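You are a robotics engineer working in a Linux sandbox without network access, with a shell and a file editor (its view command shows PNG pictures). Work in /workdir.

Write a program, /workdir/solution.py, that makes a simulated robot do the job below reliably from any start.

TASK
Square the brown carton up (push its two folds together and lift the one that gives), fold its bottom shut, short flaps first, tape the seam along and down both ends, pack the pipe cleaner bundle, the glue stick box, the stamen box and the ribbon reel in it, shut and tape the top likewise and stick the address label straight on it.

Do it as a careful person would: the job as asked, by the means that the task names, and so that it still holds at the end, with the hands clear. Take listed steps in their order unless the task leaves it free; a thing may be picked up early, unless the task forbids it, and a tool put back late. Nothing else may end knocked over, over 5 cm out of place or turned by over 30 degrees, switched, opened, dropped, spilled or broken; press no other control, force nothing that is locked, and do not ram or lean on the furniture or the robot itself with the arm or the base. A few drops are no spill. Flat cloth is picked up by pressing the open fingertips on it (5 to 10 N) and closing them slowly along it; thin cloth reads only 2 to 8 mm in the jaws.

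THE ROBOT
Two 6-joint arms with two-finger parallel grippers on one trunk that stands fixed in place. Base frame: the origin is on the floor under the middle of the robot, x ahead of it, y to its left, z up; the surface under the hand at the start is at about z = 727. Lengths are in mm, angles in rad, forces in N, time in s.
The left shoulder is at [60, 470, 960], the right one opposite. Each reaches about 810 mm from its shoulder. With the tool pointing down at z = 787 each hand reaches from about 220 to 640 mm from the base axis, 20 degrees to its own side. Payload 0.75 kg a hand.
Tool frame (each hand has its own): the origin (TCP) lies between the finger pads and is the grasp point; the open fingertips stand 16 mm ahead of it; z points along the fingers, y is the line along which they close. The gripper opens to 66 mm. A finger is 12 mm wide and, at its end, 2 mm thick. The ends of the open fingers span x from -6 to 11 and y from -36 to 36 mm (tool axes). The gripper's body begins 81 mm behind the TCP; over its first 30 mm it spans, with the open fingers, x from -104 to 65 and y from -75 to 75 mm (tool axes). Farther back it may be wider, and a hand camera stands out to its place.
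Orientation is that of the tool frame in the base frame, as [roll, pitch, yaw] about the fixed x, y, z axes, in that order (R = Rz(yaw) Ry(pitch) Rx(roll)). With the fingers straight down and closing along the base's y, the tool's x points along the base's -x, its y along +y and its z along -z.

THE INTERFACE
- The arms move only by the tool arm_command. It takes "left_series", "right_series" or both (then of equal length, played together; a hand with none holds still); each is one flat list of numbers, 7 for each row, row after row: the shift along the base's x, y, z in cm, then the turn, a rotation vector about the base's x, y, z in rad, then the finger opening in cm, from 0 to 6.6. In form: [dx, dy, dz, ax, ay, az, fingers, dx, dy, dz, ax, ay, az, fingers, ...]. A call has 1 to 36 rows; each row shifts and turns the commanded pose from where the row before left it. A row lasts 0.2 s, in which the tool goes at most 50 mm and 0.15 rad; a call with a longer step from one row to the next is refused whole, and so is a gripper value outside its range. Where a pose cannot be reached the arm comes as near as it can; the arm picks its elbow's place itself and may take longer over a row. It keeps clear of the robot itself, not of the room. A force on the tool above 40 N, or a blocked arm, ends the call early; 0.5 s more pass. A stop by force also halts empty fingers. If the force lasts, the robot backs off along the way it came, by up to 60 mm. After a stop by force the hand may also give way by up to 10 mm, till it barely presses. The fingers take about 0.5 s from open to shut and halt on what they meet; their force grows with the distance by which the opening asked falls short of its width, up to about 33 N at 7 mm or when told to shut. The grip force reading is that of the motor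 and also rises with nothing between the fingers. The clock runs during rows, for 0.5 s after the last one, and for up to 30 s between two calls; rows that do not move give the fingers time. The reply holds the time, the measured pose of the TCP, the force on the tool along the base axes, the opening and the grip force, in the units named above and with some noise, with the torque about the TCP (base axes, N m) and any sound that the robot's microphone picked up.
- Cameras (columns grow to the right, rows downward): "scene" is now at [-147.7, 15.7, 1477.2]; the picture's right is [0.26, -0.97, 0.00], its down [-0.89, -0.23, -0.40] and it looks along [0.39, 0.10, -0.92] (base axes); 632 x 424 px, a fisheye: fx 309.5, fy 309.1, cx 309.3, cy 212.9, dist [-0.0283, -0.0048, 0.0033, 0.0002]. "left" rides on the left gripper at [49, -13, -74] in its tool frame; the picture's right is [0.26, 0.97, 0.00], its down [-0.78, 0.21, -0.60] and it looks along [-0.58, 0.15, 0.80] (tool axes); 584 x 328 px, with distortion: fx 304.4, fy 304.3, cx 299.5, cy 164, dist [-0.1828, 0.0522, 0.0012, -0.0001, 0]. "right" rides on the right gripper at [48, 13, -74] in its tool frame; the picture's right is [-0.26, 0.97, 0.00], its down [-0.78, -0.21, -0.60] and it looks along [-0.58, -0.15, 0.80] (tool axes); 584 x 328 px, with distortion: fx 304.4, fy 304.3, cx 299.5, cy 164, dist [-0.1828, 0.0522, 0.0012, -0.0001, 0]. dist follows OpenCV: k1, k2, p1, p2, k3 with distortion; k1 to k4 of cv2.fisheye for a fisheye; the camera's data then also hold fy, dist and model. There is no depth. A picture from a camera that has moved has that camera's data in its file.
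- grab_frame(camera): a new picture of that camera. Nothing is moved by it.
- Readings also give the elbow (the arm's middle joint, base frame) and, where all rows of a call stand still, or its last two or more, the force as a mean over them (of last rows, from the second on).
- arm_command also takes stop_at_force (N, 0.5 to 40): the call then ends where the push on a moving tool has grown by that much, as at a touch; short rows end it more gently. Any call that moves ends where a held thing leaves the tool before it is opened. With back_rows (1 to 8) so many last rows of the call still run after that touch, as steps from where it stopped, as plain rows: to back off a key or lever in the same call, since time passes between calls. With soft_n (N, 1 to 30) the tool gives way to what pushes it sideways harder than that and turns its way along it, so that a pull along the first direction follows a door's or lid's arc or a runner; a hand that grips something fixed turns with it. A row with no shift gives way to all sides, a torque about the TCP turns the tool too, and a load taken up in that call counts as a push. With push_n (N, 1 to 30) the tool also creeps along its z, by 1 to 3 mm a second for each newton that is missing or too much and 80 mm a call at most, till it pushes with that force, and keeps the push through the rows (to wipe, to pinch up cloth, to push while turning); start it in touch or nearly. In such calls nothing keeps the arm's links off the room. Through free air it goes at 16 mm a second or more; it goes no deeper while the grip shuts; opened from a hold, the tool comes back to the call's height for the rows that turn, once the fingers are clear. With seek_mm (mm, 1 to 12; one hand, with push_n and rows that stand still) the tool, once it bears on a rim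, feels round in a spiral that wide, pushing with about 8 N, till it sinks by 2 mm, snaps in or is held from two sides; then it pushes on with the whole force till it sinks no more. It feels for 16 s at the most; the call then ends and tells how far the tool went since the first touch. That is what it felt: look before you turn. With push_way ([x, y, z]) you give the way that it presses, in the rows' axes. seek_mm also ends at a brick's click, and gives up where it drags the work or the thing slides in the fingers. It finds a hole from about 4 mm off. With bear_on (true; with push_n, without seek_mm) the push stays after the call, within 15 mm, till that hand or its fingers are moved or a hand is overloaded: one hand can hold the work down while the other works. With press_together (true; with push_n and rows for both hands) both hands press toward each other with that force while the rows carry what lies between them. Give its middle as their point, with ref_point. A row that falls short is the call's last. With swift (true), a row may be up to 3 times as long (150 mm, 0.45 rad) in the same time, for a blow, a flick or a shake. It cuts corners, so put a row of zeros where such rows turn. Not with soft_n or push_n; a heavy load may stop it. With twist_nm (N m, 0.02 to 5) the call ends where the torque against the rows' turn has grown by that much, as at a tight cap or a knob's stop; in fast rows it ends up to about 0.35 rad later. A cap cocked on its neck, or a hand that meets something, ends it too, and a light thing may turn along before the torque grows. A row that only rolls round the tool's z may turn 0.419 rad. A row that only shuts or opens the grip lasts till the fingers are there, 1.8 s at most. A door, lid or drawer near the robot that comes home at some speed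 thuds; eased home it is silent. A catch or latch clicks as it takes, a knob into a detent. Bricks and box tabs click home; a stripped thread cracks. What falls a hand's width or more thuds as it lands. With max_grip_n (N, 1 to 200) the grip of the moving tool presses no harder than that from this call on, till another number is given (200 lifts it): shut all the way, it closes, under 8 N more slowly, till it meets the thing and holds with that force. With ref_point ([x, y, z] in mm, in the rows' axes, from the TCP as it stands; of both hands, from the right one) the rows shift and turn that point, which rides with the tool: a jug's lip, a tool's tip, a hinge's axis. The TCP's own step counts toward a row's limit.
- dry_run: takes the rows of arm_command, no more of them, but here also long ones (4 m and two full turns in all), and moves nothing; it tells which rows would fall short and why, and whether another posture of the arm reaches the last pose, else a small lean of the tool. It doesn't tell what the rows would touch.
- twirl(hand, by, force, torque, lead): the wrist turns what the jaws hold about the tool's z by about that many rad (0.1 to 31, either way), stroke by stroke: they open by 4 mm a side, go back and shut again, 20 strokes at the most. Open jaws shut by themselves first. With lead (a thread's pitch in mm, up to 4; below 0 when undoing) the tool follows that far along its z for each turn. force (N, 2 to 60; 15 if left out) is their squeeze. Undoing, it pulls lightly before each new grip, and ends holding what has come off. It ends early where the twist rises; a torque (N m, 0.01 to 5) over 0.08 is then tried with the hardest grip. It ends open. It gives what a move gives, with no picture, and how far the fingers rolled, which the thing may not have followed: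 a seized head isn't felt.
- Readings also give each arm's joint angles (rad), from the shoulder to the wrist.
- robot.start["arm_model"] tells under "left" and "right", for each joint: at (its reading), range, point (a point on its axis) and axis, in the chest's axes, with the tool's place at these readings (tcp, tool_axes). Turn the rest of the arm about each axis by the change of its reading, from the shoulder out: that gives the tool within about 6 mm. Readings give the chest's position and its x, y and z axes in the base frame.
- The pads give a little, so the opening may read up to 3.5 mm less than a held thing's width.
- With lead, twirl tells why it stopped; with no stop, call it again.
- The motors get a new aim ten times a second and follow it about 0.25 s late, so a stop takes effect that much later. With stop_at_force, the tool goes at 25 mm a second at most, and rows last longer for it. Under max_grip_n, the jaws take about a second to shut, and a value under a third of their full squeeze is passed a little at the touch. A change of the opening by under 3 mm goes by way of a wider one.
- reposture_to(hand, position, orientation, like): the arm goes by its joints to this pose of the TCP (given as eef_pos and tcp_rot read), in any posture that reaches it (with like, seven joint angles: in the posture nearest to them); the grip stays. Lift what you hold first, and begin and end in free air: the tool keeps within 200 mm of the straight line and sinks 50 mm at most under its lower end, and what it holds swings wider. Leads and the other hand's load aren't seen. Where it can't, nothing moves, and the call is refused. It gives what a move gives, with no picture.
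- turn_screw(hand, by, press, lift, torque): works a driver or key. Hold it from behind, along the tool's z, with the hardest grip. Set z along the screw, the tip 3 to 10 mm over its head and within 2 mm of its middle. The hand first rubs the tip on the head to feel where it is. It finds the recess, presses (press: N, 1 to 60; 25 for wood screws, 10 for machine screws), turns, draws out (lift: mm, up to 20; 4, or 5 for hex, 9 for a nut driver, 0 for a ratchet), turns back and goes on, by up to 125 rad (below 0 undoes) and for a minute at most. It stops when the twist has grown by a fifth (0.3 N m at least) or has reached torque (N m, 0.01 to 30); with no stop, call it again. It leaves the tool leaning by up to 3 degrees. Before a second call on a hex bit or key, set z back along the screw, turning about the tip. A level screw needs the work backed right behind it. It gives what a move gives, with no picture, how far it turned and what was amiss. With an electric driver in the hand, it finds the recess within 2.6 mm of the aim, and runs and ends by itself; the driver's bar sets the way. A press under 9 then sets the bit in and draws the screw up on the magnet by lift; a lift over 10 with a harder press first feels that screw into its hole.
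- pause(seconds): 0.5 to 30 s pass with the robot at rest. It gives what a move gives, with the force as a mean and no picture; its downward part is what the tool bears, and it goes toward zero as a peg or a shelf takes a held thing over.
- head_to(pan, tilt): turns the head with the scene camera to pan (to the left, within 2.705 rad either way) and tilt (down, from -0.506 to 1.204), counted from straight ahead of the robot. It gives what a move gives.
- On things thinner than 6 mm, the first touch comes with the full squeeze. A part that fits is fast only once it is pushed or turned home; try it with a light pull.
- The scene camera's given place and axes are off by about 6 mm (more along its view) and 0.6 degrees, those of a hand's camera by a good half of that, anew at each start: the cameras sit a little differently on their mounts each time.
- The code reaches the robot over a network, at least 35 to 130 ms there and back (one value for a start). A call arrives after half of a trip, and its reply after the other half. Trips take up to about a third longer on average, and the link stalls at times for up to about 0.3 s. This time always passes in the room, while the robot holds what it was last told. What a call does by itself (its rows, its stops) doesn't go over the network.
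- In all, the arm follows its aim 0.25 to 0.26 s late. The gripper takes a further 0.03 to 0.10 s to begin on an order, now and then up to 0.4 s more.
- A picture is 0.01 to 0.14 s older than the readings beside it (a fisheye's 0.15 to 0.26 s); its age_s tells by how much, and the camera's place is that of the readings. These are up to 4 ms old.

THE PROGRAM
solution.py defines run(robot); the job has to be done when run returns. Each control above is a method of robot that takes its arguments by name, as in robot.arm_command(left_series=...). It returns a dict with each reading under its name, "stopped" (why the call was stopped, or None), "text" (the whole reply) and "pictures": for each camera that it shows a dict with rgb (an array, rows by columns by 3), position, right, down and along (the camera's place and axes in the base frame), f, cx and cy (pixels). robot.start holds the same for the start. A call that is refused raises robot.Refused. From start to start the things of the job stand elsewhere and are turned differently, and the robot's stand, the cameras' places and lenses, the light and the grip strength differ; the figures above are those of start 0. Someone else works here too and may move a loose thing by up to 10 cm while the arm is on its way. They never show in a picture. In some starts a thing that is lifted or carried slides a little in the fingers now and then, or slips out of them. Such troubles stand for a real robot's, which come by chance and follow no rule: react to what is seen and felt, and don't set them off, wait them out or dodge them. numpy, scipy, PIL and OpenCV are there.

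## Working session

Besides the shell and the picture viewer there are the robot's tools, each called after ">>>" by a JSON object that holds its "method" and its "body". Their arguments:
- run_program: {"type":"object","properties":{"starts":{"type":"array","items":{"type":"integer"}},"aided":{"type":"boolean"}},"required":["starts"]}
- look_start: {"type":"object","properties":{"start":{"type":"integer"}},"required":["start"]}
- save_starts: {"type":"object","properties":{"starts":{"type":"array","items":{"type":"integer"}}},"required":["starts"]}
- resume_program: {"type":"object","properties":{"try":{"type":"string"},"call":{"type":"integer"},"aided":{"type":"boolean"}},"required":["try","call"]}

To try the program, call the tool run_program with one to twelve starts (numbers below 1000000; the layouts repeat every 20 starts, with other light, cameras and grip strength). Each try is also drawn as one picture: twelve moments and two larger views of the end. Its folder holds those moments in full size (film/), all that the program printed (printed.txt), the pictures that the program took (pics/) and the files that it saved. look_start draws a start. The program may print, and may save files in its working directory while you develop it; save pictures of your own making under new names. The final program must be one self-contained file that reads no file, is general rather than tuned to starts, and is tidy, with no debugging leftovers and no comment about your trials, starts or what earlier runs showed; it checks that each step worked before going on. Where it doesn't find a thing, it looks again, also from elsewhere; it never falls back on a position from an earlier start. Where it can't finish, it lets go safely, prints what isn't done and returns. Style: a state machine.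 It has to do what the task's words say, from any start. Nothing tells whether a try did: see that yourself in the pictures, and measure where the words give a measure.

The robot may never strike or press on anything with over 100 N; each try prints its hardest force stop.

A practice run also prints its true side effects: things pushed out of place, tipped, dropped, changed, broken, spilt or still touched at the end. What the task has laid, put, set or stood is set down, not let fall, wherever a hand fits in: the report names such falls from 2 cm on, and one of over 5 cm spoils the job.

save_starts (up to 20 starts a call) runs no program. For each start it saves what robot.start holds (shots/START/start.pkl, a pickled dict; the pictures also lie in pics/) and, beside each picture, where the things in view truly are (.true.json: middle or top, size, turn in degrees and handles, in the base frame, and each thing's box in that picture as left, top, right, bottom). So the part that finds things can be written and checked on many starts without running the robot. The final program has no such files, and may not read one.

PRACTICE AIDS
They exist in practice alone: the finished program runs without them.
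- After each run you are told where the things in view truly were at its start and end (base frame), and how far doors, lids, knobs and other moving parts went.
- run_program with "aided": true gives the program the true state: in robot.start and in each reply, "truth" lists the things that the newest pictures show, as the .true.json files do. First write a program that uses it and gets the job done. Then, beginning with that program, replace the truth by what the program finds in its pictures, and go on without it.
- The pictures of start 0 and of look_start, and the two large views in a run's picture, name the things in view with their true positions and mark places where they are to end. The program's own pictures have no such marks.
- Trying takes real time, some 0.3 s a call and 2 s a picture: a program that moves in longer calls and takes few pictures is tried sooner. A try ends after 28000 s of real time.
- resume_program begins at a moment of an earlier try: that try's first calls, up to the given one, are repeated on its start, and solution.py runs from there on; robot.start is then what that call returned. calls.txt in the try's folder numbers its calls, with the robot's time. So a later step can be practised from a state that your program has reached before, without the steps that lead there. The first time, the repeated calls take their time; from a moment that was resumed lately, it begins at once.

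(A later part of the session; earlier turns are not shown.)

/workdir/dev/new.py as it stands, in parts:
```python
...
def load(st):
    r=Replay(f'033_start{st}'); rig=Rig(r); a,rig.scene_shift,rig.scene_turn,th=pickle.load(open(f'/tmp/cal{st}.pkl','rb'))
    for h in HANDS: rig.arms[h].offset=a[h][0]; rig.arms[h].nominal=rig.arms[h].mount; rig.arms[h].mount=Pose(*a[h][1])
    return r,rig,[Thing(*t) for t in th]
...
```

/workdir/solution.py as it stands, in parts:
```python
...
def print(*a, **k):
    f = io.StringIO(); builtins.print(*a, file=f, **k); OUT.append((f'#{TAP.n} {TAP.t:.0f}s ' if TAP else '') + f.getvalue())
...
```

```bash
cd /workdir/dev; cat src/50_fold.py src/35_carton.py; cat bld mk fl pr
```

```text
# ---------------------------------------------------- squaring and folding

DRAG_POINT, DRAG_PIVOT = 135, 330


def chisel(place, hand, angle=0.0, out=0.0, up=0.0):
    """The pose that sets a shut hand's edge on its fold, raised by an angle about the crease."""
    radius = FOLD_RADIUS[hand]
    local = CREASE + (0, SIDE[hand] * (radius * cos(angle) + out), radius * sin(angle) + up)
    axes = (aim(np.clip(-80, place[2] - 100, place[2] - 75), 56 - angle / 3.8, -90) if hand == "left"
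            else aim(place[2] + 90, 64, 90))
    return reach(at_height(place, MAT + CARD) + rz(place[2]) @ local, axes, 0,
                 (0, 2 * np.sign(axes[2, 1]), 16))


def dragged(place, side, shift):
    """Where the flat carton ends when a point near one of its folds is dragged."""
    along = rz(place[2])[:, 1] * side
    point = at_height(place, 0) + along * DRAG_POINT
    for _ in range(6):
        along = unit(along * DRAG_PIVOT + shift / 6)
    return at_height(point + shift - along * DRAG_POINT, heading_of(along * side) - 90)


def squaring_room(start, end):
    """The room for dragging the flat carton, and for the left hand at its fold."""
    room = [Block(end + rz(end[2]) @ (-4, 200, 0), (20, 24), 900)]
    if norm(end - start):
        room += [Block(on_way, (126, 180), 900) for on_way in ((start + end) / 2, end)]
    return room


def both(pose_of, *steps):
    """For each hand, the poses that a function gives for the steps."""
    return {hand: [pose_of(hand, *np.atleast_1d(step)) for step in steps] for hand in HANDS}


def inward(yaw, force):
    return {hand: -SIDE[hand] * force * rz(yaw)[:, 1] for hand in HANDS}


RELAXED = inward(0, 0)


class Folder:
    """Two-handed moves on the carton."""

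    def __init__(self, bench):
        self.bench, self.rig = bench, bench.rig

    def hindrance(self, place, margin=0):
        """By how many mm in all the flat carton at a place is short of reach or room."""
        outline = at_height(place, MAT) + np.insert(FLAT_CARTON, 2, 0, axis=1) @ rz(place[2]).T
        blocks = self.bench.blocks("flat carton", *ITEMS)
        beyond = max(self.rig.arms["left"].stretch(chisel(place, "left", angle)) - most
                     for angle, most in ((0, 572), (48, 588)))
        return sum(max(0, lack) for lack in (
            margin + beyond, margin + 192 - outline[:, 0].min(),
            5 * (margin - gap(Thing("flat carton", place).footprint(count=100), blocks)),
            *(3 - gap(hand_points(chisel(place, hand, 1, 12 + margin)), blocks) for hand in HANDS)))

    def drag_pose(self, place, side, shift):
        """The right hand's pose on the flat carton for a drag; None if there is no reach or room."""
        point = at_height(place, MAT + 2 * CARD + 1.5) + rz(place[2])[:, 1] * side * DRAG_POINT
        arm, blocks = self.rig.arms["right"], self.bench.blocks("flat carton", *ITEMS)
        for heading, pitch in ((40, 85), (0, 85), (90, 85), (130, 85), (70, 68)):
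            pose = reach(point, aim(heading, pitch), 0)
            if all(arm.can_reach(end) and gap(arm.points(end), blocks) > 8
                   for end in (pose, shifted(pose, 1.1 * shift))):
                return pose
        return None

    def plan_drag(self, place):
        """The side and the shift of a short drag that helps most and meets few items."""
        items = [self.bench.things[name].footprint() for name in ITEMS]

        def cost(drag):
            end = dragged(place, *drag)
            met = sum(gap(item, squaring_room(place, end)) < 8 for item in items)
            return 20 * self.hindrance(end, 8) + norm(drag[1]) + 3 * abs(end[2] - 5) + 120 * met

        shifts = lattice(range(-140, 141, 20), range(-60, 141, 20), (0,))
        for drag in sorted(itertools.product((1, -1), shifts[np.linalg.norm(shifts, axis=1) > 15]), key=cost):
            if self.drag_pose(place, *drag):
                return drag
        return None

    def drag(self, place, side, shift):
        pose = self.drag_pose(place, side, shift)
        self.bench.fly({"right": shifted(pose, Z * 30)})
        self.rig.lower("right", pose, 6)
        self.rig.move({"right": pose}, rows=2, push={"right": 3 * unit(shift) - 6 * Z})
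        self.rig.move({"right": shifted(pose, shift * 1.1)}, step=8)
        self.rig.move({"right": shifted(pose, shift * 1.1)}, rows=2, push=RELAXED)
        self.bench.things["flat carton"].place = dragged(place, side, shift)
        self.rig.back_off("right", 50)

    def square(self, tube, nudge):
        """Push the folds together, lift the right one, and hold the creases bent well past
        square, as they spring back. nudge sets the fingers higher on the folds."""
        rig, yaw, opened = self.rig, tube.place[2], tube.angle
        ups = {"left": nudge + 1.5 + 1.5 * (opened > 12), "right": nudge + 0.6 - 5 * (opened > 12)}

        def folds(hand, left, right, up=0, out=0):
            angle = left if hand == "left" else right
            return chisel(tube.place, hand, angle, out, ups[hand] + up * (angle > 0))

        def span():
            left, right = (arm.pose() for arm in rig.arms.values())
            return norm(left.p - right.p + 16 * (left.R - right.R)[:, 2])

        def give_up(angle, why):
            rig.move(both(folds, (0, angle), (0, opened), (0, opened, 0, 15)), step=10, push=RELAXED)
            raise Trouble(why)

        self.bench.fly({hand: shifted(folds(hand, 0, opened, 0, 12 + opened / 5), 30 * Z) for hand in HANDS},
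                       "flat carton")
        wanted = {hand: folds(hand, 0, opened).p[2] for hand in HANDS}
        for _ in range(4):
            rig.move(both(folds, (0, opened, 0, 11 + opened / 8)), step=6)
            rig.move(both(folds, (0, opened, 0, 1)), step=4)
            errors = {hand: rig.arms[hand].pose().p[2] - wanted[hand] for hand in HANDS}
            if max(map(abs, errors.values())) < 1.2 + opened / 30:
                break
            for hand in HANDS:
                ups[hand] -= 0.8 * errors[hand]
        if opened < 24:
            rig.move(both(folds, (0, opened)), rows=5, push=inward(yaw, 9))
            flat = span()
            if flat < 340:
                give_up(opened, "a finger slipped past its fold")
            rig.move(both(folds, (0, opened + 6)), step=2)
            rig.move(both(folds, (0, 30, 4)), step=6, push=inward(yaw, 7))
            if span() > flat - 3:
                give_up(15, "the carton stayed flat")
        if opened < 50:
            rig.move(both(folds, (0, 45, 6), (0, 58, 8)), step=8, push=inward(yaw, 3))
        rig.move(both(folds, (0, max(opened + 3, 70), 6)), rows=3, step=8, push=inward(yaw, 2.5))
        rig.move(both(folds, (15, 73, 4), (30, 79, 4), (40, 85, 3), (48, 90, 2)), step=10, hold=34)
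        rig.move(both(folds, (44, 87, -6), (33, 80, -8), (20, 78, -8)), step=8, push=inward(yaw, 0.5))
        rig.move(both(folds, (11, 82, -8), (2.5, 88, -5)), step=8, push=RELAXED)
        rig.move({"left": [folds("left", 1, 0, 0, 20), folds("left", 12, 0, 0, 45)],
                  "right": folds("right", 0, 88, -5, 50)}, step=10)

    def stand_by(self):
        """Both hands high beside the carton, where they don't hide it."""
        middle = self.bench.carton.middle
        self.bench.fly({hand: Pose(vec(350, middle[1] + 250 * SIDE[hand], 1000),
                                   aim(-80 * SIDE[hand], 45), OPEN) for hand in HANDS})

    def carry(self, goal, lift, rolls=(0, 0), force=8, rolling_force=8, offset=0):
        """Clamp the carton by its end walls, offset from their middles. The right hand's two
        fingertips keep it square and turn it, on the left hand's shut tip as a pivot.
        Lift it, take it to the goal, roll it and set it down."""
        rig, carton = self.rig, self.bench.carton
        first, last = carton.place[2], goal.place[2]
        high = max(carton.middle[2], goal.middle[2]) + lift

        def clamp(hand, share, roll, z, out=-1):
            yaw = first + share * (last - first)
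            frame = rz(yaw) @ ry(roll)
            point = (at_height(carton.middle + share * (goal.middle - carton.middle), z)
                     + frame @ (-offset, SIDE[hand] * (HALF_LENGTH + 2 + out), 0))
            if hand == "left":
                spin = 110 * (np.mean(rolls) - roll) / max(1, np.ptp(rolls)) - np.ptp(rolls) / 7
                axes = aim(max(yaw, 0) - 93, np.interp(yaw, (3, 20), (38, 66)), spin)
                return reach(point, axes, 0, (-5, 0, 16))
            pitch = np.interp(roll, (0, 90, 180), (38, 0, -18))
            return reach(point, frame @ aim(90, pitch), OPEN - offset / 3, (1 - 6 * cos(roll), 0, 16))

        start, end = (0, rolls[0], carton.middle[2]), (1, rolls[1], goal.middle[2] - 1)
        self.bench.fly({hand: shifted(clamp(hand, *start, 35), 10 * Z) for hand in HANDS})
        rig.move(both(clamp, (*start, 15), start), step=8)
        rig.move(both(clamp, start), rows=5, push=inward(first, force))
        rig.move(both(clamp, (0, rolls[0], high)), step=12)
        rig.move(both(clamp, *((share, rolls[0], high) for share in np.linspace(0, 1, 9)[1:])), step=15,
                 push=inward(last, force))
        if np.ptp(rolls):
            rig.move(both(clamp, (1, rolls[0], high)), rows=2, push=inward(last, rolling_force))
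            rig.move(both(clamp, *((1, roll, high) for roll in np.linspace(*rolls, 13)[1:])), step=15)
        rig.move(both(clamp, (1, rolls[1], min(high, end[2] + 12))), step=15)
        rig.move(both(clamp, end), step=3)
        self.bench.carton = goal
        rig.move(both(clamp, end), rows=5, push=RELAXED)
        rig.move(both(clamp, (*end, 12), (1, rolls[1], end[2] + 15, 45)), step=12)

    def fold_short_flaps(self):
        """Bend both short flaps well into the carton, as they spring back."""
        carton = self.bench.carton

        def finger(hand, angle, radius=50, off=3):
            pitch = np.interp(angle, (0, 90, 135), (15, 50, 64))
            return reach(carton.on_flap(hand, angle, radius, off),
                         carton.R @ aim(-90 * SIDE[hand], pitch, -90 * SIDE[hand]), 0)

        self.bench.fly({hand: finger(hand, 0, 50, 35) for hand in HANDS})
        for angles in ((0, 20, 40), (60, 75, 90, 105, 120, 135, 142)):
            push = {hand: force - 2 * Z * sin(angles[-1])
                    for hand, force in inward(carton.place[2], 2 * cos(angles[-1])).items()}
            self.rig.move(both(finger, *angles), step=8, hold=angles[-1] // 100 * 10, push=push)
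        self.rig.move(both(finger, *range(120, 0, -20), (0, 80, 30)), step=15, push=RELAXED)
        carton.flaps.update(left=70, right=70)

    def on_long_flap(self, hand, angle, radius=55, off=4, y=0, pitch=42):
        """A shut hand's tip on its long flap: the near one for the left hand."""
        carton, side = self.bench.carton, SIDE[hand]
        return reach(carton.on_flap(LONG_FLAP[hand], angle, radius, off, y * side),
                     carton.R @ aim(10 - 90 * side, pitch, -90 * side), 0)

    def fold_long_flaps(self):
        """Hold the short flaps down and roll each long flap over them by its end."""
        rig, carton = self.rig, self.bench.carton
        first = {hand: np.clip(carton.flaps[LONG_FLAP[hand]], -30, 0) for hand in HANDS}

        def jaws(hand, angle, grip, y=70):
            side = SIDE[hand]
            return reach(carton.on_flap(LONG_FLAP[hand], angle, 60, 0, y * side),
                         carton.R @ ry(side * angle) @ aim(-90 * side, 12, 180), grip)

        def span(y, z):
            axes = carton.R @ aim(90, 67, -76)
            return reach(carton.at(13, y, z), axes, OPEN, (0, 35 * np.sign(axes[2, 1]), 16))

        def roll(hand, *angles, **options):
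            rig.move({hand: [jaws(hand, angle, 0) for angle in angles]}, step=9, **options)

        def take(hand):
            rig.move({hand: jaws(hand, first[hand], OPEN)}, step=20)
            rig.move({hand: jaws(hand, first[hand], 0)}, hold=4, max_grip_n=200)
            if not 1 < rig.width(hand) < 9:
                raise Trouble(f"the {LONG_FLAP[hand]} flap is not between the fingers")

        self.bench.fly({"left": jaws("left", first["left"], OPEN, 140), "right": span(0, 135)})
        take("left")
        rig.move({"right": span(50, 115)}, trim=True)
        rig.move({"right": [span(50, 32), span(44, -6)]}, step=12, push={"right": -2 * Z})
        roll("left", 0, 20, 40, push={"left": -Z})
        rig.move({"right": [span(44, 45), span(30, 100), span(-60, 140)]}, step=25, push=RELAXED)
        roll("left", 60, 78)
        roll("left", 60, 38, push=RELAXED)
        self.bench.fly({"right": jaws("right", first["right"], OPEN, 145)})
        take("right")
        roll("right", 0, 20, 40, 60, 78, push={"right": -Z})
        roll("right", 60, 38, push=RELAXED)
        rig.move(both(jaws, (38, 20)), hold=2)
        rig.move(both(jaws, (38, 20, 140)))
        carton.flaps.update(near=38, far=38, left=85, right=85)

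    def crease_long_flaps(self):
        """Press both long flaps flat."""
        self.bench.fly({hand: self.on_long_flap(hand, 10, 95, y=40) for hand in HANDS})
        self.rig.move(both(self.on_long_flap, (15, 60)), step=20)
        self.rig.move(both(self.on_long_flap, 30, 45, 60, 75, 90), step=8, hold=12,
                      push=dict.fromkeys(HANDS, -5 * Z))
        self.rig.move(both(self.on_long_flap, 75, 60, 45, 30, (15, 95)), step=12, push=RELAXED)
        self.bench.carton.flaps.update(near=44, far=44)

    def spread_long_flaps(self):
        """Bend both long flaps outward, to let a hand in between them."""
        def inside(hand, angle, radius=55):
            return self.on_long_flap(hand, angle, radius, -4, 45 * SIDE[hand], 60)

        out = self.bench.carton.R[:, 0]
        self.bench.fly({hand: inside(hand, 12, 105) for hand in HANDS})
        self.rig.move(both(inside, (15, 60)), step=15)
        for angles in ((0, -20, -40), (-60, -80, -100)):
            self.rig.move(both(inside, *angles), step=8, push={
                hand: 4 * (Z * sin(angles[-1]) - SIDE[hand] * out * cos(angles[-1])) for hand in HANDS})
        self.rig.move(both(inside, -80, -60, -40, (-15, 105)), step=12, push=RELAXED)
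        self.bench.carton.flaps.update(near=-48, far=-48)

# -------------------------------------------------------- the carton, set up

HALF_WIDTH, HALF_LENGTH, CARD, FLAP = 76.7, 107.0, 3.5, 75.5
# Each wall's outward direction, its distance from the middle, half its width and half its height.
WALLS = {"near": (-X, HALF_WIDTH, HALF_LENGTH, 51), "far": (X, HALF_WIDTH, HALF_LENGTH, 51),
         "left": (Y, HALF_LENGTH, HALF_WIDTH, 47), "right": (-Y, HALF_LENGTH, HALF_WIDTH, 47)}
LONG_FLAP = {"left": "near", "right": "far"}           # the one that each hand works


class Carton:
    """The squared carton, on its open flaps (stilts) or on its shut bottom. Its frame
    has y along the seam and its origin level with the upper long flaps' hinges.
    flaps holds the upper flaps' angles from upright, inward."""

    def __init__(self, place, stilts, flaps=()):
        self.place, self.stilts = vec(*place), stilts
        self.flaps = dict.fromkeys(WALLS, 0.0) | dict(flaps)
        self.score = 0.0

    @property
    def R(self):
        return rz(self.place[2])

    @property
    def top(self):
        return at_height(self.place, MAT + 102 + (FLAP if self.stilts else CARD / 2))

    @property
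    def middle(self):
        return self.top - 51 * Z

    def at(self, x, y, z):
        return self.top + self.R @ vec(x, y, z)

    def on_flap(self, name, angle, radius, off=0, y=0):
        """The point at a radius from a flap's hinge and off mm outside it, at an angle."""
        out, distance, _, height = WALLS[name]
        return self.at(*out * (distance - radius * sin(angle) + off * cos(angle)) + Y * y
                       + Z * (height - 51 + radius * cos(angle) + off * sin(angle)))

    def blocks(self, margin=0):
        spread = FLAP * sin(max(0, -min(self.flaps.values())))
        return [Block(self.place, vec(HALF_WIDTH + wider, HALF_LENGTH) + CARD + margin,
                      self.top[2] + CARD + FLAP * max(cos(self.flaps[name]) for name in names))
                for wider, names in ((0, HANDS), (spread, LONG_FLAP.values()))]

    def panels(self):
        """The upper flaps and then the sides below them, each as a corner and two edges."""
        upper, rest = [], []
        for name, (out, distance, width, height) in WALLS.items():
            across, angle = np.cross(Z, out), self.flaps[name]
            hinge = out * (distance + 1) + Z * (height - 51)
            upper.append((hinge - across * (width - 2), across * 2 * (width - 2),
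                          FLAP * (Z * cos(angle) - out * sin(angle))))
            rest.append((hinge - across * width, across * 2 * width, Z * (MAT - self.top[2] - hinge[2])))
        return np.array(upper + rest)

    def lines(self, eye):
        """Points on the panels' edges that an eye sees, in the carton's frame, with each
        edge's direction and the direction into its panel."""
        panels, found = self.panels(), []
        for (corner, a, b), angle in itertools.zip_longest(panels, self.flaps.values(), fillvalue=0):
            sides = [(corner + b, a, -b), (corner, b, a), (corner + a, b, -a)]
            if abs(angle) > 25:
                sides.append((corner, a, b))
            for start, way, inward in sides:
                shares = np.arange(4, norm(way), 8)[:, None] / norm(way)
                found.append(np.broadcast_arrays(start + shares * way, unit(way), unit(inward)))
        points, ways, inward = np.hstack(found)
        rays = (eye - self.top) @ self.R - points
        rays /= np.linalg.norm(rays, axis=1, keepdims=True)
        seen = np.ones(len(points), bool)
        for corner, a, b in panels:
            normal = np.cross(a, b)
            ahead = (corner - points) @ normal / (rays @ normal + 1e-9)
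            hit = points + ahead[:, None] * rays - corner
            seen &= ~((ahead > 4) & (abs(hit @ a / (a @ a) - 0.5) < 0.5)
                      & (abs(hit @ b / (b @ b) - 0.5) < 0.5))
        return points[seen], ways[seen], inward[seen]

    def match(self, camera, places, stride=1):
        """For each place, how well each point of the carton's edges agrees with the picture."""
        points, ways, inward = (some[::stride] for some in self.lines(camera.p))
        turns = Rotation.from_euler("z", places[:, 2:], degrees=True).as_matrix().transpose(0, 2, 1)
        tops = np.column_stack([places[:, :2], np.full(len(places), self.top[2])])[:, None]
        pixels, onward, inside = (camera.project(tops + some @ turns)
                                  for some in (points, points + ways, points + 8 * inward))
        along = onward - pixels
        along /= np.linalg.norm(along, axis=-1, keepdims=True)
        slopes = sample(camera.slopes, pixels)
        contrast = np.linalg.norm(slopes[..., :2] * along[..., 1:] - slopes[..., 2:] * along[..., :1],
                                  axis=-1)
        foreign = sample(camera.colour("slate pale blue"), inside)
        return (contrast / (contrast + 5) - 0.3 - 0.5 * foreign) * sample(camera.clear, pixels)

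    def fit(self, camera, spread=20, turn=8, swing=20):
        """Settle the place and the flaps' angles on a picture."""
        for spread, turn, swing, step in ((spread, turn, swing, 4), (4, 2, min(swing, 8), 1),
                                          (1, 0.5, 0, 0.5)):
            shifts = np.arange(-spread, spread + 0.1, step)
            places = self.place + lattice(shifts, shifts, np.arange(-turn, turn + 0.1, step / 2))
            scores = np.concatenate([self.match(camera, some, 1 + spread // 30).sum(1)
                                     for some in np.array_split(places, len(places) // 1500 + 1)])
            self.place = places[scores.argmax()]
            for name, angle in self.flaps.items():
                tried = {}
                for self.flaps[name] in angle + np.arange(-swing, swing + 0.1, 2):
                    tried[self.flaps[name]] = self.match(camera, self.place[None]).sum()
                self.flaps[name] = max(tried, key=lambda a: tried[a] - abs(a - angle) / 50)
        agreement = self.match(camera, self.place[None])
        self.score = agreement.sum() / max(np.count_nonzero(agreement), 80)
        return self


CREASE = vec(0, -30, 0)                      # the flat carton's crease on the mat, from its middle
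FOLD_RADIUS = {"left": 210, "right": 150}    # from that crease to each fold


class Tube(Carton):
    """The carton on its side, opened by an angle. Its place is that of the flat carton."""

    def __init__(self, place, angle):
        super().__init__(place, False)
        self.flaps, self.angle = {}, angle
        self.across = Y * FOLD_RADIUS["left"]
        self.upward = vec(0, -cos(angle), sin(angle)) * FOLD_RADIUS["right"]

    @property
    def top(self):
        return at_height(self.place, MAT + CARD)

    @property
    def middle(self):
        return self.at(*CREASE + (self.across + self.upward) / 2)

    def blocks(self):
        return [Block(at_height(self.middle, self.place[2]),
                      (51 + FLAP, HALF_LENGTH + CARD + abs(self.upward[1]) / 2),
                      MAT + 3 * CARD + self.upward[2])]

    def panels(self):
        ways = (self.across, self.upward, -self.across, -self.upward)
        return np.array([(CREASE + end - way + CARD * np.cross(unit(way), X), way, X * side * (depth + FLAP))
                         for end, way, depth in zip(np.cumsum(ways, axis=0), ways, (51, 47) * 2)
                         for side in (1, -1)])
#!/usr/bin/env python3
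# bld [stop=STATE] [from=RUN:STATE[:k]] [extra files]
import sys,glob,pickle,zlib,base64
D='/workdir/dev/'; s=''.join(open(f).read() for f in sorted(glob.glob(D+'src/*.py')))
if 'final' not in sys.argv:
    s+=''.join(open(D+f).read() for f in ['harness.py','truth.py','x_job.py']+[a for a in sys.argv[1:] if a.endswith('.py')])
for a in sys.argv[1:]:
    if a.startswith(('fails=','tmax=','roll=')): s+='\n'+a.upper()+'\n'
    if a.startswith('stop='): s+=f'\nSTOP={a[5:]!r}\n'
    if a.startswith('from='):
        run,state,*k=a[5:].split(':'); d=sorted(glob.glob(f'/workdir/runs/{run}'))[0]
        n,_,blob=[m for m in pickle.load(open(d+'/marks.pkl','rb')) if m[1]==state][int(k[0]) if k else 0]
        s+=f'\nN0={n}\nBLOB={base64.b64encode(zlib.compress(blob))!r}\n'; print('resume',d.split('/')[-1],n)
open('/workdir/solution.py','w').write(s)
#!/bin/bash
cd /workdir/dev; export OMP_NUM_THREADS=1; python3 mock3.py "$@" > /tmp/m1 2>&1; sed -E 's/ (drag-?1\[[^]]*\]|[a-z]{4})>(\[[^]]*\]|None)/./g; s/calls=[0-9]* pics=[0-9]* cpu=[0-9]*//' /tmp/m1 | cut -c1-250
#!/bin/bash
# failures only
for d in /workdir/runs/$1*; do echo "-- $(basename $d)"; grep -E '^#[0-9]+ [0-9]+s [a-zA-Z]|Traceback|Error|left the tool' -h $d/out.txt $d/printed.txt | grep -v '^#[0-9]* [0-9]*s heard' | cut -c1-${2:-150} | head -${3:-12}; done
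#!/bin/bash
d=$(ls -dt /workdir/runs/* | head -1); [ -n "$1" ] && d=$(ls -d /workdir/runs/$1* | sort | head -1)
cat $d/out.txt $d/printed.txt 2>/dev/null | grep -v '^ *\.\?$' | cut -c1-${2:-260}
```

```bash
cd /workdir/dev; cat mock3.py mock_more.py harness.py x_job.py raw.py
```

```text
# kinematic mock with perfect perception: reach, joint jumps, clearances
exec(open('/workdir/dev/new.py').read())
import traceback
MATY={0:(353,-280),1:(453,-330),2:(353,-280),7:(403,-330),8:(453,-180),9:(353,-280),14:(403,-330),16:(453,-180)}
GUNX={0:531,1:618,2:529,4:578,5:529,7:598,8:609,9:509,13:617,14:604,12:669,16:609}
def world(i):
    s,T=shot(i); W={n:true_place(T,n) for n in ('flat carton','label')+ITEMN}
    if i in MATY: W['mat']=vec(*MATY[i],0)
    elif 'hamper tray' in T: W['mat']=true_place(T,'mat')
    else: m=find('mat',[Camera(s['pictures']['scene'])],(400,-230),(130,220),(0,0)).place; W['mat']=vec(round((m[0]-3)/50)*50+3,round((m[1]+30)/50)*50-30,0)
    W['tape gun']=vec(GUNX.get(i,W['mat'][0]+160),W['mat'][1]-352,10); return s,W
class Mock:
    class Refused(Exception): pass
    def __init__(s,i):
        s.start,s.W=world(i); s.st=dict(s.start,text='heard: rip, snap',stopped=None,pictures={}); s.rig=Rig(s); s.c={h:a.command for h,a in s.rig.arms.items()}; s.warn={}; s.calls=0; s.pics=0
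    def low(s,k,v,lim):
        if v<lim: k=[f.name+str(f.lineno) for f in traceback.extract_stack() if 'src/' in f.filename and 'rig' not in f.filename and f.name not in('fly','<genexpr>','roll')][-1]+':'+k; s.warn[k]=min(s.warn.get(k,1e9),round(float(v),1))
    def arm_command(s,**k):
        R={h:np.reshape(k.get(h+'_series',[]),(-1,7)) for h in HANDS}; n=max(map(len,R.values())); s.calls+=1
        for j in range(n):
            P={}
            for h,a in s.rig.arms.items():
                if len(R[h]):
                    r=R[h][j]; s.c[h]=Pose(s.c[h].p+r[:3]*10,rotmat(r[3:6])@s.c[h].R); q=a.inverse(s.c[h],a.readings); q=q-a.lead(q,0*q,ZERO)
                    s.low(h[0]+'jump',-abs(q-a.readings).max(),-.6); a.readings=q; s.st[h+'_grip_width']=r[6]*10 or 45*s.job.rig.arms[h].loaded; s.low(h[0]+'j5',abs(np.degrees(q[4])),0)
                P[h]=hand_points(a.pose()._replace(grip=s.st[h+'_grip_width']),s.job.rig.arms[h].cargo)
                if len(R[h]) and norm(s.job.rig.arms[h].push)<7:
                    B=s.job.bench; fixed=B.blocks('carton',*B.things)
                    for n,bl in [('plat',fixed[:1]),('leaf',fixed[1:])]+[(n,t.blocks()) for n,t in B.things.items() if n not in('mat','flat carton') and not(n in ITEMS and norm(t.p-a.pose().p)<60) and not(n=='tape gun' and 'gun' in s.job.state) and not(n=='label' and s.job.state=='stick_label')]:
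                        s.low(h[0]+'-'+n[:4],gap(P[h],bl),2)
            s.low('hands',np.linalg.norm(P['left'][:,None]-P['right'],axis=2).min(),0 if s.job.state=='return_gun' else 25)
        for h,a in s.job.rig.arms.items(): s.st[h+'_joint angles']=np.insert(a.inverse(a.goal,s.rig.arms[h].readings),2,0)
        s.st['t']+=.6+.2*max(map(len,R.values()))
        return dict(s.st)
    def pause(s,**k): return dict(s.st)
    head_to=pause
class FakeCam:
    def colour(s,n): return np.ones((9,9),np.float32)
    def project(s,p): return np.full(np.shape(p)[:-1]+(2,),4.)
def _pic(rig,name): rig.robot.pics+=1; return FakeCam()
Rig.picture=_pic
def _spot(b,name,cams,search=None): p=b.rig.robot.W[name]; b.things[name]=Thing(name,p,b.floor_at(p) if name in ITEMS else TABLE); return True
Bench.spot=_spot; Bench.see_carton=lambda b,*a,**k:b.rig.picture('scene'); calibrate=lambda *a:{1:999}
Bench.see_tube=Bench.see_carton; Bench.see_flat=lambda b,c:b.things["flat carton"].place
def _w(rig,h):
    w=rig.reply[h+'_grip_width']; st=rig.robot.job.state
    return w or (30 if sys._getframe(1).f_code.co_name=='pick' or st in('make_room','pack') else 21.8 if 'gun' in st or 'tape' in st else 0 if 'label' in st else 2.5)
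Rig.width=_w
_d=Folder.drag
def _drag(f,place,side,shift): _d(f,place,side,shift); m=f.rig.robot; m.W['flat carton']=dragged(place,side,shift); m.log.append(f"drag{side}{shift[:2].astype(int)}>{m.W['flat carton'].astype(int)}")
Folder.drag=_drag
_s=Handler.shift
def _shift(h,name,*a): r=_s(h,name,*a); m=h.rig.robot; m.W[name]=h.bench.things[name].place; m.log.append(f'{name[:4]}>{m.W[name].astype(int) if r else None}'); return r
Handler.shift=_shift
if os.path.exists('/workdir/dev/mock_more.py'): exec(open('/workdir/dev/mock_more.py').read())
def one(i):
    m=Mock(i); m.log=[]; m.job=job=Job(m); t0=time.time()
    try:
        for _ in range(90):
            if job.state: job.state=getattr(job,job.state)()
    except Trouble as e:
        import traceback; m.log.append(f'FAIL {job.state}: {e} '+'<'.join(f'{f.name}:{f.lineno}' for f in traceback.extract_tb(e.__traceback__)[:0:-1]))
    return ' '.join([f"{i}: t={m.st['t']:.0f} calls={m.calls} pics={m.pics} cpu={time.time()-t0:.0f}",*m.log,*(f'{k}={v}' for k,v in m.warn.items())])
if __name__=='__main__':
    import multiprocessing as mp
    for o in mp.Pool(2).imap(one,list(map(int,sys.argv[1:])) or range(20)): o=' '.join(o.split()); print(o if len(o)<620 else o[:200]+' ... '+o[-400:])
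def _st(b): b.carton.flaps=dict.fromkeys(WALLS,90); return True
Bench.see_taped=_st
def _sr(t): t.rig.move({"right": [t.rolling(-150, 35, 0), t.rolling(-25, 28, 0),t.rolling(-150, 35, 0)]})
Taper.see_roller=_sr
def _sp(h,names): h.bench.fly({"right": h.bench.view_from("right", at_height(h.bench.carton.top, MAT), 330)}); return names
Handler.see_packed=_sp; Labeller.see_label=lambda l:0
def _spot2(b,name,cams,search=None): return False if search and search.needed==.7 else _spot(b,name,cams,search)
Bench.spot=_spot2
if os.environ.get('PERT'):
    K=int(os.environ['PERT']); _world=world; RNG=[0]
    def world(i):
        s,W=_world(i); RNG[0]=g=np.random.default_rng(100*K+i); d=g.choice((-1,1),3)*(9,6,0)
        return s,{n:p+d for n,p in W.items()}
    def _after(name,size):
        f=getattr(Folder,name)
        def g(self,*a,**k):
            f(self,*a,**k); d=RNG[0].choice((-1,1),3)*size
            if name=='drag': self.rig.robot.W['flat carton']=self.bench.things['flat carton'].place=self.bench.things['flat carton'].place+d
            else: self.bench.carton.place=self.bench.carton.place+d
        setattr(Folder,name,g)
    _after('carry',vec(11,11,3)); _after('drag',vec(4,4,3))
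    _sq=Job.square
    def _square(j): r=_sq(j); j.bench.carton.place=j.bench.carton.place+RNG[0].choice((-1,1),3)*(8,12,3); return r
    Job.square=_square


# ---- dev harness
import sys, pickle, builtins, io, time, base64, zlib, traceback
np.set_printoptions(precision=1, suppress=True, linewidth=200)
OUT = []
TAP = None
def print(*a, **k):
    f = io.StringIO(); builtins.print(*a, file=f, **k); OUT.append((f'#{TAP.n} {TAP.t:.0f}s ' if TAP else '') + f.getvalue())
class Tap:
    def __init__(s, robot, n=0):
        s.r = robot; s.start = robot.start; s.Refused = robot.Refused; s.n = n; s.log = []; s.T = {}; s.t = 0; s.marks = []
        s.note('start', {}, robot.start)
    def note(s, name, kw, r):
        s.t = r.get('t', s.t)
        for t in r.get('truth', []): s.T[t['name']] = dict(t, n=s.n)
        e = {k: v for k, v in r.items() if k != 'pictures'}
        e.update(n=s.n, call=name, kw=kw, pics={c: {k: v for k, v in P.items() if k != 'rgb'} for c, P in (r.get('pictures') or {}).items()})
        s.log.append(e)
        extra = [l for l in r.get('text', '').split('\n') if l.startswith('heard')]
        if name == 'arm_command' and (extra or r['stopped']): print('  TEXT', extra, r['stopped'] or '')
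    def __getattr__(s, name):
        def call(**kw):
            r = getattr(s.r, name)(**kw); s.n += 1; s.note(name, kw, r); return r
        return call
def run(robot):
    global TAP
    TAP = Tap(robot, globals().get('N0', 0))
    try: main(TAP)
    except Exception: print(traceback.format_exc()[-1500:])
    finally:
        pickle.dump(TAP.log, open('log.pkl', 'wb')); pickle.dump(TAP.marks, open('marks.pkl', 'wb')); open('out.txt', 'w').write(''.join(OUT))
def carton_line(T):
    o=[]
    for n,t in T.items():
        if n.startswith('brown carton') and 'now' in t and t['n']>=TAP.n-1 and ('flap' in n and abs(t['now'])>1.5 or 'wall' in n and 'back' not in n): o.append(''.join(w[0] for w in n.split()[2:])+f"={t['now']:.0f}")
    return ' '.join(sorted(o))
def fresh(): return {n:t for n,t in TAP.T.items() if t['n']>=TAP.n-1}
def watch(cls,name,after=None,before=None):
    f=getattr(cls,name)
    def g(self,*a,**k):
        if before: before(self,*a,**k)
        r=None
        try: r=f(self,*a,**k); return r
        finally:
            if after:
                try: after(self,r,*a,**k)
                except Exception as e: 
                    if TAP.T: print('watch',name,repr(e))
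    setattr(cls,name,g)
def snap(job):
    rig=job.rig; keep=rig.robot,rig.reply; rig.robot=rig.reply=None
    def plain(v):
        if isinstance(v,(Job,Rig,Arm,Bench,Thing,Carton)): return ('obj',type(v).__name__,{k:plain(x) for k,x in v.__dict__.items() if not(k in('rig','bench') and not isinstance(v,Job)) and not hasattr(x,'bench')})
        if isinstance(v,tuple) and hasattr(v,'_fields'): return ('nt',type(v).__name__,[plain(x) for x in v])
        if type(v) is dict: return {k:plain(x) for k,x in v.items()}
        if type(v) is list: return [plain(x) for x in v]
        return v
    d=plain(job); d[2]['_sub']={k:{a:plain(b) for a,b in x.__dict__.items() if a not in('rig','bench')} for k,x in job.__dict__.items() if hasattr(x,'bench')}
    rig.robot,rig.reply=keep; TAP.marks.append((TAP.n,job.state,pickle.dumps(d)))
def restore(tap,blob):
    def live(v):
        if isinstance(v,tuple) and v[:1]==('obj',): o=object.__new__(globals()[v[1]]); o.__dict__.update({k:live(x) for k,x in v[2].items()}); return o
        if isinstance(v,tuple) and v[:1]==('nt',): return globals()[v[1]](*map(live,v[2]))
        if type(v) is dict: return {k:live(x) for k,x in v.items()}
        if type(v) is list: return [live(x) for x in v]
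        return v
    old=live(pickle.loads(blob)); old.rig.robot=tap; old.rig.take(tap.start if 'left_eef_pos' in tap.start else tap.pause(seconds=.5))
    keep=Rig; globals()['Rig']=lambda r:old.rig; job=Job(tap); globals()['Rig']=keep
    job.bench.__dict__.update(old.__dict__.pop('bench').__dict__)
    for t in job.bench.things.values(): t.shape=SHAPES[t.name]
    for k,d in old.__dict__.pop('_sub').items(): getattr(job,k).__dict__.update(d)
    job.__dict__.update(old.__dict__); return job
F0=[0]
class Halt(BaseException): pass
def main(tap):
    states=[n for n,f in Job.__dict__.items() if callable(f) and f.__code__.co_argcount==1 and n not in('run','let_go','report','see_carton') and n[0]!='_']
    def enter(job,*a):
        snap(job)
        if job.state==globals().get('STOP') or sum(job.failures.values())>=globals().get('FAILS',99)+F0[0] or TAP.t>globals().get('TMAX',2500): raise Halt
    for n in states: watch(Job,n,lambda job,r,n=n:print('==',n,'->',r,carton_line(TAP.T)),enter)
    def spotted(b,r,name,cams,search=None):
        e=perr(TAP.T,b.things[name]) if r and TAP.T else ZERO
        if not r or search or abs(e).max()>(7 if TAP.n>45 else 25): print('  spot',name,r,len(cams),*([e,round(b.things[name].score,2)] if r else []))
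    watch(Bench,'spot',spotted)
    def fitted(c,r,*a,**k):
        if not isinstance(c,Tube): print('  fit',c.place,'err',c.place-true_box(fresh()),round(c.score,2),[int(a) for a in c.flaps.values()])
    watch(Carton,'fit',fitted)
    watch(Bench,'see_tube',lambda b,r:print('  tube',b.carton.place,b.carton.angle,round(b.carton.score,2)))
    watch(Bench,'see_flat',lambda b,r,c:print('  flat',r,'err',r-true_place(TAP.T,'flat carton')))
    watch(Folder,'drag',lambda f,r,place,side,shift:print('  drag',place,side,shift[:2],'plan',dragged(place,side,shift),'got',true_place(TAP.T,'flat carton') if TAP.T else ''))
    watch(Handler,'pick',lambda h,r,name,g:print('  pick',name,g.hand,g.pose.p,h.rig.width(g.hand)))
    watch(Handler,'put',lambda h,r,hand,pose:print('  put',pose.p))
    def rolled(rig,r,paths,**k):
        if 'right' in paths and sys._getframe(2).f_code.co_name in('roll','see_roller') and rig.arms['right'].loaded:
            c=job.bench.carton; own,true=((p-c.at(0,0,CARD/2))@c.R for p in true_gun(job.taper))
            print('  roller',own,'true',true,'miss',rig.miss('right')@c.R,'F',(vec(*rig.reply['right_contact_force'])@c.R).round(),'box',true_box(fresh())-c.place)
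    if globals().get('ROLL'): watch(Rig,'move',rolled)
    watch(Taper,'see_roller',lambda t,r:print('  grip',t.grip.p-GUN_GRIP.p,np.degrees(rotvec(t.grip.R@GUN_GRIP.R.T))[1].round(1)))
    def packed(h,r,names):
        c=h.bench.carton
        print('  packed',r,*[(n[:4],(vec(*t['centre'])-at_height(c.top,MAT))@c.R,round(t['yaw']-c.place[2]),t['tilt']) for n,t in fresh().items() if n in ITEMS and norm(vec(*t['centre'])-c.middle)<130])
    watch(Handler,'see_packed',packed)
    watch(Labeller,'see_label',lambda l,r:print('  label',r,{k:v for k,v in TAP.T.get('address label',{}).items() if k in('centre','yaw','tilt','foot_top_z')},l.bench.carton.place))
    if 'extra' in globals(): extra()
    job=restore(tap,zlib.decompress(base64.b64decode(BLOB))) if 'BLOB' in globals() else Job(tap)
    F0[0]=sum(job.failures.values())
    try: job.run()
    except Halt: pass
def true_gun(taper):
    t=TAP.T.get('blue tape gun'); P=taper.rig.arms['right'].pose(); G=P.R@taper.grip.R.T; own=P.p-G@taper.grip.p
    if not t or t['n']<TAP.n: return own,own*np.nan
    c,h=np.array(t['centre']),np.array(t['handles'][0]); G=rotmat(np.cross(G@unit([93,17.7,0]),unit(c-h)))@G
    return own,(c+h)/2-G@vec(-187.5,41.15,0)
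# raw.py CHUNK RUN:n0:n1 ... : solution that replays logged calls in pieces (picked by start time)
import sys,pickle
D={}
for a in sys.argv[2:]:
    run,n0,n1=a.split(':'); log=pickle.load(open(f'/workdir/runs/{run}/log.pkl','rb'))
    t=[e['t'] for e in log if e['n']<=int(n0) and 't' in e][-1]
    D[t]=[e['kw'] for e in log if int(n0)<e['n']<=int(n1) and e['call']=='arm_command']
open('/workdir/solution.py','w').write('import numpy as np\n'+open('/workdir/dev/harness.py').read()+f'''
D={D!r}; C={7*int(sys.argv[1])}
def main(robot):
    for kw in D[min(D,key=lambda t:abs(t-robot.start['t']))]:
        for i in range(0,max(len(v) for k,v in kw.items() if 'series' in k),C):
            robot.arm_command(**{{k:v[i:i+C] if 'series' in k else v for k,v in kw.items()}})
''')
```

```bash
cd /workdir/dev; sed -i "s/text='heard: rip, snap'/text='heard: rip'/" mock3.py; time bash mk; python3 raw.py 3 052_start1:375:377; grep -c . ../solution.py; python3 - <<'E'
import pickle
log=pickle.load(open('/workdir/runs/052_start1/log.pkl','rb'))
for e in log:
    if 372<=e['n']<=378: print(e['n'],e['call'],e.get('t'),{k:len(v)//7 for k,v in e['kw'].items() if 'series' in k},e.get('right_grip_width'),e.get('right_gripper_force'),e.get('stopped'))
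E
```

```text
0: t=991 ... pick77:r-plat=-1.0 carry187:r-leaf=-1.9 see_gun51:r-leaf=-0.7 tape218:r-leaf=-1.6
1: t=1015 ....
2: t=1064 ....... put83:l-stam=-0.2 pick68:r-stam=1.6 pick77:r-plat=-9.7 carry187:r-leaf=-1.9 see_gun51:r-leaf=-0.7 tape218:r-leaf=-1.6
3: t=985 ...
4: t=1092 ......... carry184:r-tape=-4.9 carry186:r-tape=-5.2 carry187:r-tape=-5.1
5: t=974 ... square139:l-pipe=0.6
6: t=1002 ...... shift114:l-labe=0.1
7: t=985 .... pick68:l-leaf=1.3
8: t=1008 ....
9: t=1051 ....... pick68:r-glue=1.7 carry187:r-leaf=-1.9 see_gun51:r-leaf=-0.7 tape218:r-leaf=-1.6
10: t=1034 ...... square143:l-labe=1.0
11: t=1038 ......
12: t=1003 .... pick68:l-labe=1.8
13: t=1000 .... peel247:l-leaf=0.8
14: t=961 .. peel247:l-leaf=0.7 peel248:l-leaf=0.7
15: t=1001 .... carry187:r-tape=0.4 carry175:r-tape=0.3
16: t=998 ....
17: t=984 ...
18: t=985 ...
19: t=1006 .... square122:l-pipe=0.9 square123:l-pipe=0.7 carry186:r-tape=2.0 carry187:r-tape=0.4 carry175:r-tape=0.2
36
372 arm_command 758.6 {'right_series': 6} 23.4 23.6 None
373 arm_command 760.8 {'right_series': 8} 22.4 23.7 None
374 arm_command 762.4 {'left_series': 5} 22.4 24.5 None
375 arm_command 765.3 {'right_series': 12} 22.4 24.8 None
376 arm_command 771.6 {'right_series': 32} 0.0 18.8 stopped in row 29 (right hand): the held thing left the tool; the commanded pose is now the measured one
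377 arm_command 772.9 {'left_series': 4, 'right_series': 4} 0.0 19.2 None
378 arm_command 774.3 {'left_series': 4} 0.0 18.8 None
real	3m28.988s
user	6m46.759s
sys	0m1.723s
```

>>> {"method": "resume_program", "body": {"try": "052_start1", "call": 375, "aided": true}}

```text
start 1: the program ran to its end; ended at 780 s after 13 calls; force stops 0; side effects: post gun is still touched; picture: runs/053_start1/film.png
truly, at the start (base frame, mm): brown carton middle [507.0, -274.0, 729.0], turned -110.0 degrees; pipe cleaner bundle middle [333.0, -119.0, 739.0], turned 82.0 degrees; brown carton inside top [465.0, -259.0, 805.0], turned -110.0 degrees; glue stick box middle [422.0, 11.0, 734.0], turned -7.0 degrees; stamen box middle [305.0, 27.0, 739.0], turned -109.0 degrees; ribbon reel middle [455.0, -67.0, 737.0], turned -19.0 degrees; address label middle [559.0, 26.0, 800.0], turned -68.0 degrees; brown carton back bottom flap middle [373.0, -385.0, 738.0], turned to 0.0 degrees (shut 90.0, open 0.0); brown carton back wall middle [456.0, -415.0, 738.0], turned to 178.0 degrees (shut 90.0, open 0.0); brown carton front bottom flap middle [423.0, -244.0, 729.0], turned to 0.0 degrees (shut 90.0, open 0.0); brown carton left bottom flap middle [437.0, -217.0, 735.0], turned to 0.0 degrees (shut 90.0, open 0.0); brown carton left wall middle [517.0, -246.0, 735.0], turned to 2.0 degrees (shut 90.0, open 0.0); brown carton back top flap middle [540.0, -445.0, 738.0], turned to 0.0 degrees (shut 90.0, open 0.0); brown carton front top flap middle [591.0, -304.0, 729.0], turned to 0.0 degrees (shut 90.0, open 0.0); brown carton left top flap middle [597.0, -274.0, 735.0], turned to 0.0 degrees (shut 90.0, open 0.0); label feeder middle [594.0, 40.0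, 762.0], turned -68.0 degrees
truly, at the end (base frame, mm): brown carton middle [335.0, -272.0, 853.0], turned -34.0 degrees; pipe cleaner bundle middle [410.0, 85.0, 737.0], turned 1.0 degrees; brown carton inside top [378.0, -208.0, 898.0], turned -34.0 degrees; glue stick box middle [422.0, 11.0, 734.0], turned -7.0 degrees; stamen box middle [305.0, 27.0, 739.0], turned -109.0 degrees; ribbon reel middle [298.0, -44.0, 737.0], turned 43.0 degrees; address label middle [559.0, 26.0, 800.0], turned -68.0 degrees; blue tape gun middle [535.0, -648.0, 903.0], turned 12.0 degrees; brown carton back bottom flap middle [402.0, -177.0, 904.0], turned to 90.3 degrees (shut 90.0, open 0.0); brown carton left bottom flap middle [322.0, -171.0, 900.0], turned to 90.0 degrees (shut 90.0, open 0.0); brown carton front bottom flap middle [357.0, -240.0, 904.0], turned to 90.2 degrees (shut 90.0, open 0.0); brown carton left wall middle [291.0, -149.0, 853.0], turned to 89.1 degrees (shut 90.0, open 0.0); brown carton left top flap middle [291.0, -149.0, 769.0], turned to 0.0 degrees (shut 90.0, open 0.0); brown carton right top flap middle [468.0, -269.0, 769.0], turned to -0.0 degrees (shut 90.0, open 0.0); brown carton front top flap middle [336.0, -271.0, 765.0], turned to 1.2 degrees (shut 90.0, open 0.0); label feeder middle [594.0, 40.0, 762.0], turned -68.0 degrees
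truly, parts that move: brown carton back bottom flap turns from 90 (shut) to 0 (open) degrees: 0 at the start, -0.9 to 90.3 on the way, 90.3 at the end; brown carton back wall turns from 90 (shut) to 0 (open) degrees: 178 at the start, 45 to 178 on the way, 90.9 at the end; brown carton front bottom flap turns from 90 (shut) to 0 (open) degrees: 0 at the start, -0.2 to 90.3 on the way, 90.2 at the end; brown carton left bottom flap turns from 90 (shut) to 0 (open) degrees: 0 at the start, 0 to 129.7 on the way, 90 at the end; brown carton left wall turns from 90 (shut) to 0 (open) degrees: 2 at the start, 2 to 135 on the way, 89.1 at the end; brown carton back top flap turns from 90 (shut) to 0 (open) degrees: 0 at the start, -3.5 to 3.7 on the way, 0.5 at the end; brown carton front top flap turns from 90 (shut) to 0 (open) degrees: 0 at the start, -0.1 to 5.1 on the way, 1.2 at the end; brown carton left top flap turns from 90 (shut) to 0 (open) degrees: 0 at the start, 0 to 0 on the way, 0 at the end
```

```bash
cd /workdir/dev; python3 - <<'E'
exec(open('new.py').read())
import pickle
for run,a,b in (('052_start1',372,377),('053_start1',0,20)):
  log=pickle.load(open(f'/workdir/runs/{run}/log.pkl','rb'))
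  for e in log:
    if a<=e['n']<=b and 'right_eef_pos' in e:
        g=[t for t in e.get('truth',[]) if 'gun' in t['name']]
        R=Rotation.from_euler('xyz',e['right_tcp_rot']).as_matrix(); p=np.array(e['right_eef_pos'])
        s=''
        if g:
            t=g[0]; s=f"c {(np.array(t['centre'])-p)@R} h {(np.array(t['handles'][0])-p)@R} tilt {t.get('tilt')}"
        print(e['n'],e['t'],e['right_grip_width'],e['right_gripper_force'],p,'g_tool',(-R[2]*10).round(0),s,(e['stopped'] or '')[:30])
E
```

```text
372 758.6 23.4 23.6 [ 218.6  -41.5 1024.4] g_tool [5. 6. 6.] c [ 40.2 -12.7  32.5] h [-23.2  -7.  -39. ] tilt 90 
373 760.8 22.4 23.7 [ 254.6  -72.6 1153.9] g_tool [6. 2. 7.] c [ 39.6 -15.4  33.5] h [-21.4  -5.3 -39.5] tilt 91 
374 762.4 22.4 24.5 [ 254.1  -72.6 1154.4] g_tool [6. 2. 7.] c [ 38.4 -15.4  33.7] h [-21.3  -5.3 -38.9] tilt 91 
375 765.3 22.4 24.8 [ 525.1 -351.5 1173. ] g_tool [7. 0. 7.] c [ 38.8 -14.7  33.9] h [-21.9  -4.3 -39.3] tilt 92 
376 771.6 0.0 18.8 [ 507.4 -626.6  971.9] g_tool [-2. -1. 10.] c [-167.8  -75.8  191.4] h [-216.8    6.3  193.9] tilt 177 stopped in row 29 (right hand)
377 772.9 0.0 19.2 [ 507.5 -625.9  971.9] g_tool [-2. -1. 10.] c [-169.   -74.6  192.5] h [-217.5    6.8  196. ] tilt 176 
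0 765.3 22.4 24.2 [ 525.2 -351.3 1173.2] g_tool [7. 0. 7.] c [ 39.1 -14.8  33.9] h [-21.6  -4.4 -39.3] tilt 92 
1 766.4 22.4 24.2 [ 527.3 -383.4 1147.3] g_tool [ 6. -2.  8.] c [ 39.6 -14.9  33.5] h [-21.7  -3.6 -38.7] tilt 86 
2 767.6 22.4 24.1 [ 526.9 -416.5 1121.3] g_tool [ 4. -3.  8.] c [ 39.3 -15.   33.5] h [-21.3  -3.8 -38.8] tilt 79 
3 768.7 22.0 23.6 [ 525.3 -446.9 1098.5] g_tool [ 3. -4.  9.] c [ 38.4 -15.5  33.5] h [-21.8  -2.9 -38.2] tilt 71 
4 769.9 22.0 23.7 [ 522.5 -480.2 1075. ] g_tool [ 1. -4.  9.] c [ 39.2 -15.8  33.6] h [-21.7  -2.3 -38.9] tilt 62 
5 771.1 22.0 24.3 [ 519.2 -511.2 1053.3] g_tool [-0. -4.  9.] c [ 39.1 -15.5  34. ] h [-21.   -2.7 -38.5] tilt 54 
6 772.3 22.0 23.9 [ 515.1 -539.4 1029.3] g_tool [-1. -3. 10.] c [ 39.  -15.1  33.5] h [-21.7  -1.9 -38.4] tilt 47 
7 773.4 22.0 23.8 [ 513.  -567.7 1008.8] g_tool [-2. -2. 10.] c [ 38.8 -16.3  33.6] h [-21.   -2.  -39.2] tilt 42 
8 774.5 21.7 24.2 [ 510.4 -598.3  992. ] g_tool [-2. -1. 10.] c [ 34.5 -17.4  41.5] h [-20.9   0.2 -34.2] tilt 44 
9 775.7 21.7 23.9 [ 506.1 -626.1  971.6] g_tool [-1. -1. 10.] c [ 35.  -17.2  41.3] h [-20.1   0.  -33.8] tilt 45 
10 776.8 21.7 24.6 [ 502.8 -651.7  953.1] g_tool [-1. -0. 10.] c [ 35.6 -17.   41. ] h [-20.2  -0.2 -33.3] tilt 47 
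11 777.8 21.7 24.0 [ 500.5 -673.2  940.9] g_tool [-1. -0. 10.] c [ 34.8 -17.5  40.9] h [-21.2  -0.2 -34. ] tilt 49 
12 779.0 21.7 24.1 [ 500.7 -673.3  940.8] g_tool [-1. -0. 10.] c [ 34.7 -17.7  40.8] h [-20.4  -0.1 -34. ] tilt 49 
13 779.7 21.7 24.2 [ 500.7 -673.4  940.8] g_tool [-1. -0. 10.] c [ 35.7 -17.6  40.9] h [-20.4  -0.2 -34. ] tilt 49 
```

```bash
cd /workdir/dev; cat ed.py; grep -h ' grip ' /workdir/runs/052_*/out.txt | cut -c1-80 | head -20; ./fl 052_start2 130 20; ./fl 052_start7 130 20
```

```text
import glob
def sub(a,b,n=1):
    fs=[f for f in sorted(glob.glob('/workdir/dev/src/*.py')) if a in open(f).read()]
    assert len(fs)==1,(fs,a); s=open(fs[0]).read(); assert n!=1 or s.count(a)==1,('many',a); open(fs[0],'w').write(s.replace(a,b))
def between(a,b,new):
    "replace from a up to (not including) b"
    fs=[f for f in sorted(glob.glob('/workdir/dev/src/*.py')) if a in open(f).read()]
    assert len(fs)==1,(fs,a); s=open(fs[0]).read(); assert s.count(a)==1,('many',a); i=s.index(a); j=s.index(b,i+1) if b else len(s); open(fs[0],'w').write(s[:i]+new+s[j:])
#168 396s   grip [ 3.1  0.  -1. ] -8.7
#259 564s   grip [0. 0. 0.] 0.0
#338 702s   grip [ 2.2  0.  -0.8] -7.2
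#152 356s   grip [-1.3  0.  -0.3] -3.0
#400 874s   grip [-1.3  0.  -0.3] -3.0
#137 322s   grip [ 0.9  0.  -0.1] -0.6
#408 909s   grip [-1.  0. -0.] -0.3
#223 572s   grip [ 6.2  0.  -0.8] -7.5
#203 465s   grip [-1.5  0.  -0.5] -4.2
#531 1132s   grip [0. 0. 0.] 0.0
#148 359s   grip [-1.9  0.  -0.9] -7.8
#383 878s   grip [-2.8  0.  -0.8] -7.2
#154 362s   grip [ 9.3  0.  -0.7] -6.0
-- 052_start2
#60 144s make_room: the fingers missed the stamen box
#274 651s tape: stopped in row 3 (right hand): the arm was blocked; the commanded pose is now the measured one
#277 656s let go: stopped in row 3 (left hand): the force on the tool passed its limit at 40 N (the readings are from after the st
#282 672s let go: stopped in row 12 (right hand): the force on the tool passed its limit at 40 N (the readings are from after the 
#286 681s return_gun: the right arm would run into a joint's stop
#292 694s let go: the right arm would run into a joint's stop
#295 702s return_gun: the right arm would run into a joint's stop
#301 714s let go: the right arm would run into a joint's stop
#304 722s return_gun: the right arm would run into a joint's stop
#310 734s let go: the right arm would run into a joint's stop
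-- 052_start7
#205 439s tape: stopped in row 3 (right hand): the arm was blocked; the commanded pose is now the measured one
#208 443s let go: stopped in row 3 (left hand): the force on the tool passed its limit at 40 N (the readings are from after the st
#214 462s let go: stopped in row 7 (right hand): the force on the tool passed its limit at 40 N (the readings are from after the s
#219 473s return_gun: stopped in row 7 (right hand): the force on the tool passed its limit at 44 N (the readings are from after t
#227 488s let go: stopped in row 7 (right hand): the force on the tool passed its limit at 40 N (the readings are from after the s
#233 499s return_gun: stopped in row 2 (right hand): the force on the tool passed its limit at 42 N (the readings are from after t
#241 514s let go: stopped in row 7 (right hand): the force on the tool passed its limit at 40 N (the readings are from after the s
#246 525s return_gun: stopped in row 7 (right hand): the force on the tool passed its limit at 40 N (the readings are from after t
#254 540s let go: stopped in row 7 (right hand): the force on the tool passed its limit at 40 N (the readings are from after the s
#259 552s return_gun: stopped in row 7 (right hand): the force on the tool passed its limit at 40 N (the readings are from after t
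#267 566s let go: stopped in row 7 (right hand): the force on the tool passed its limit at 42 N (the readings are from after the s
```

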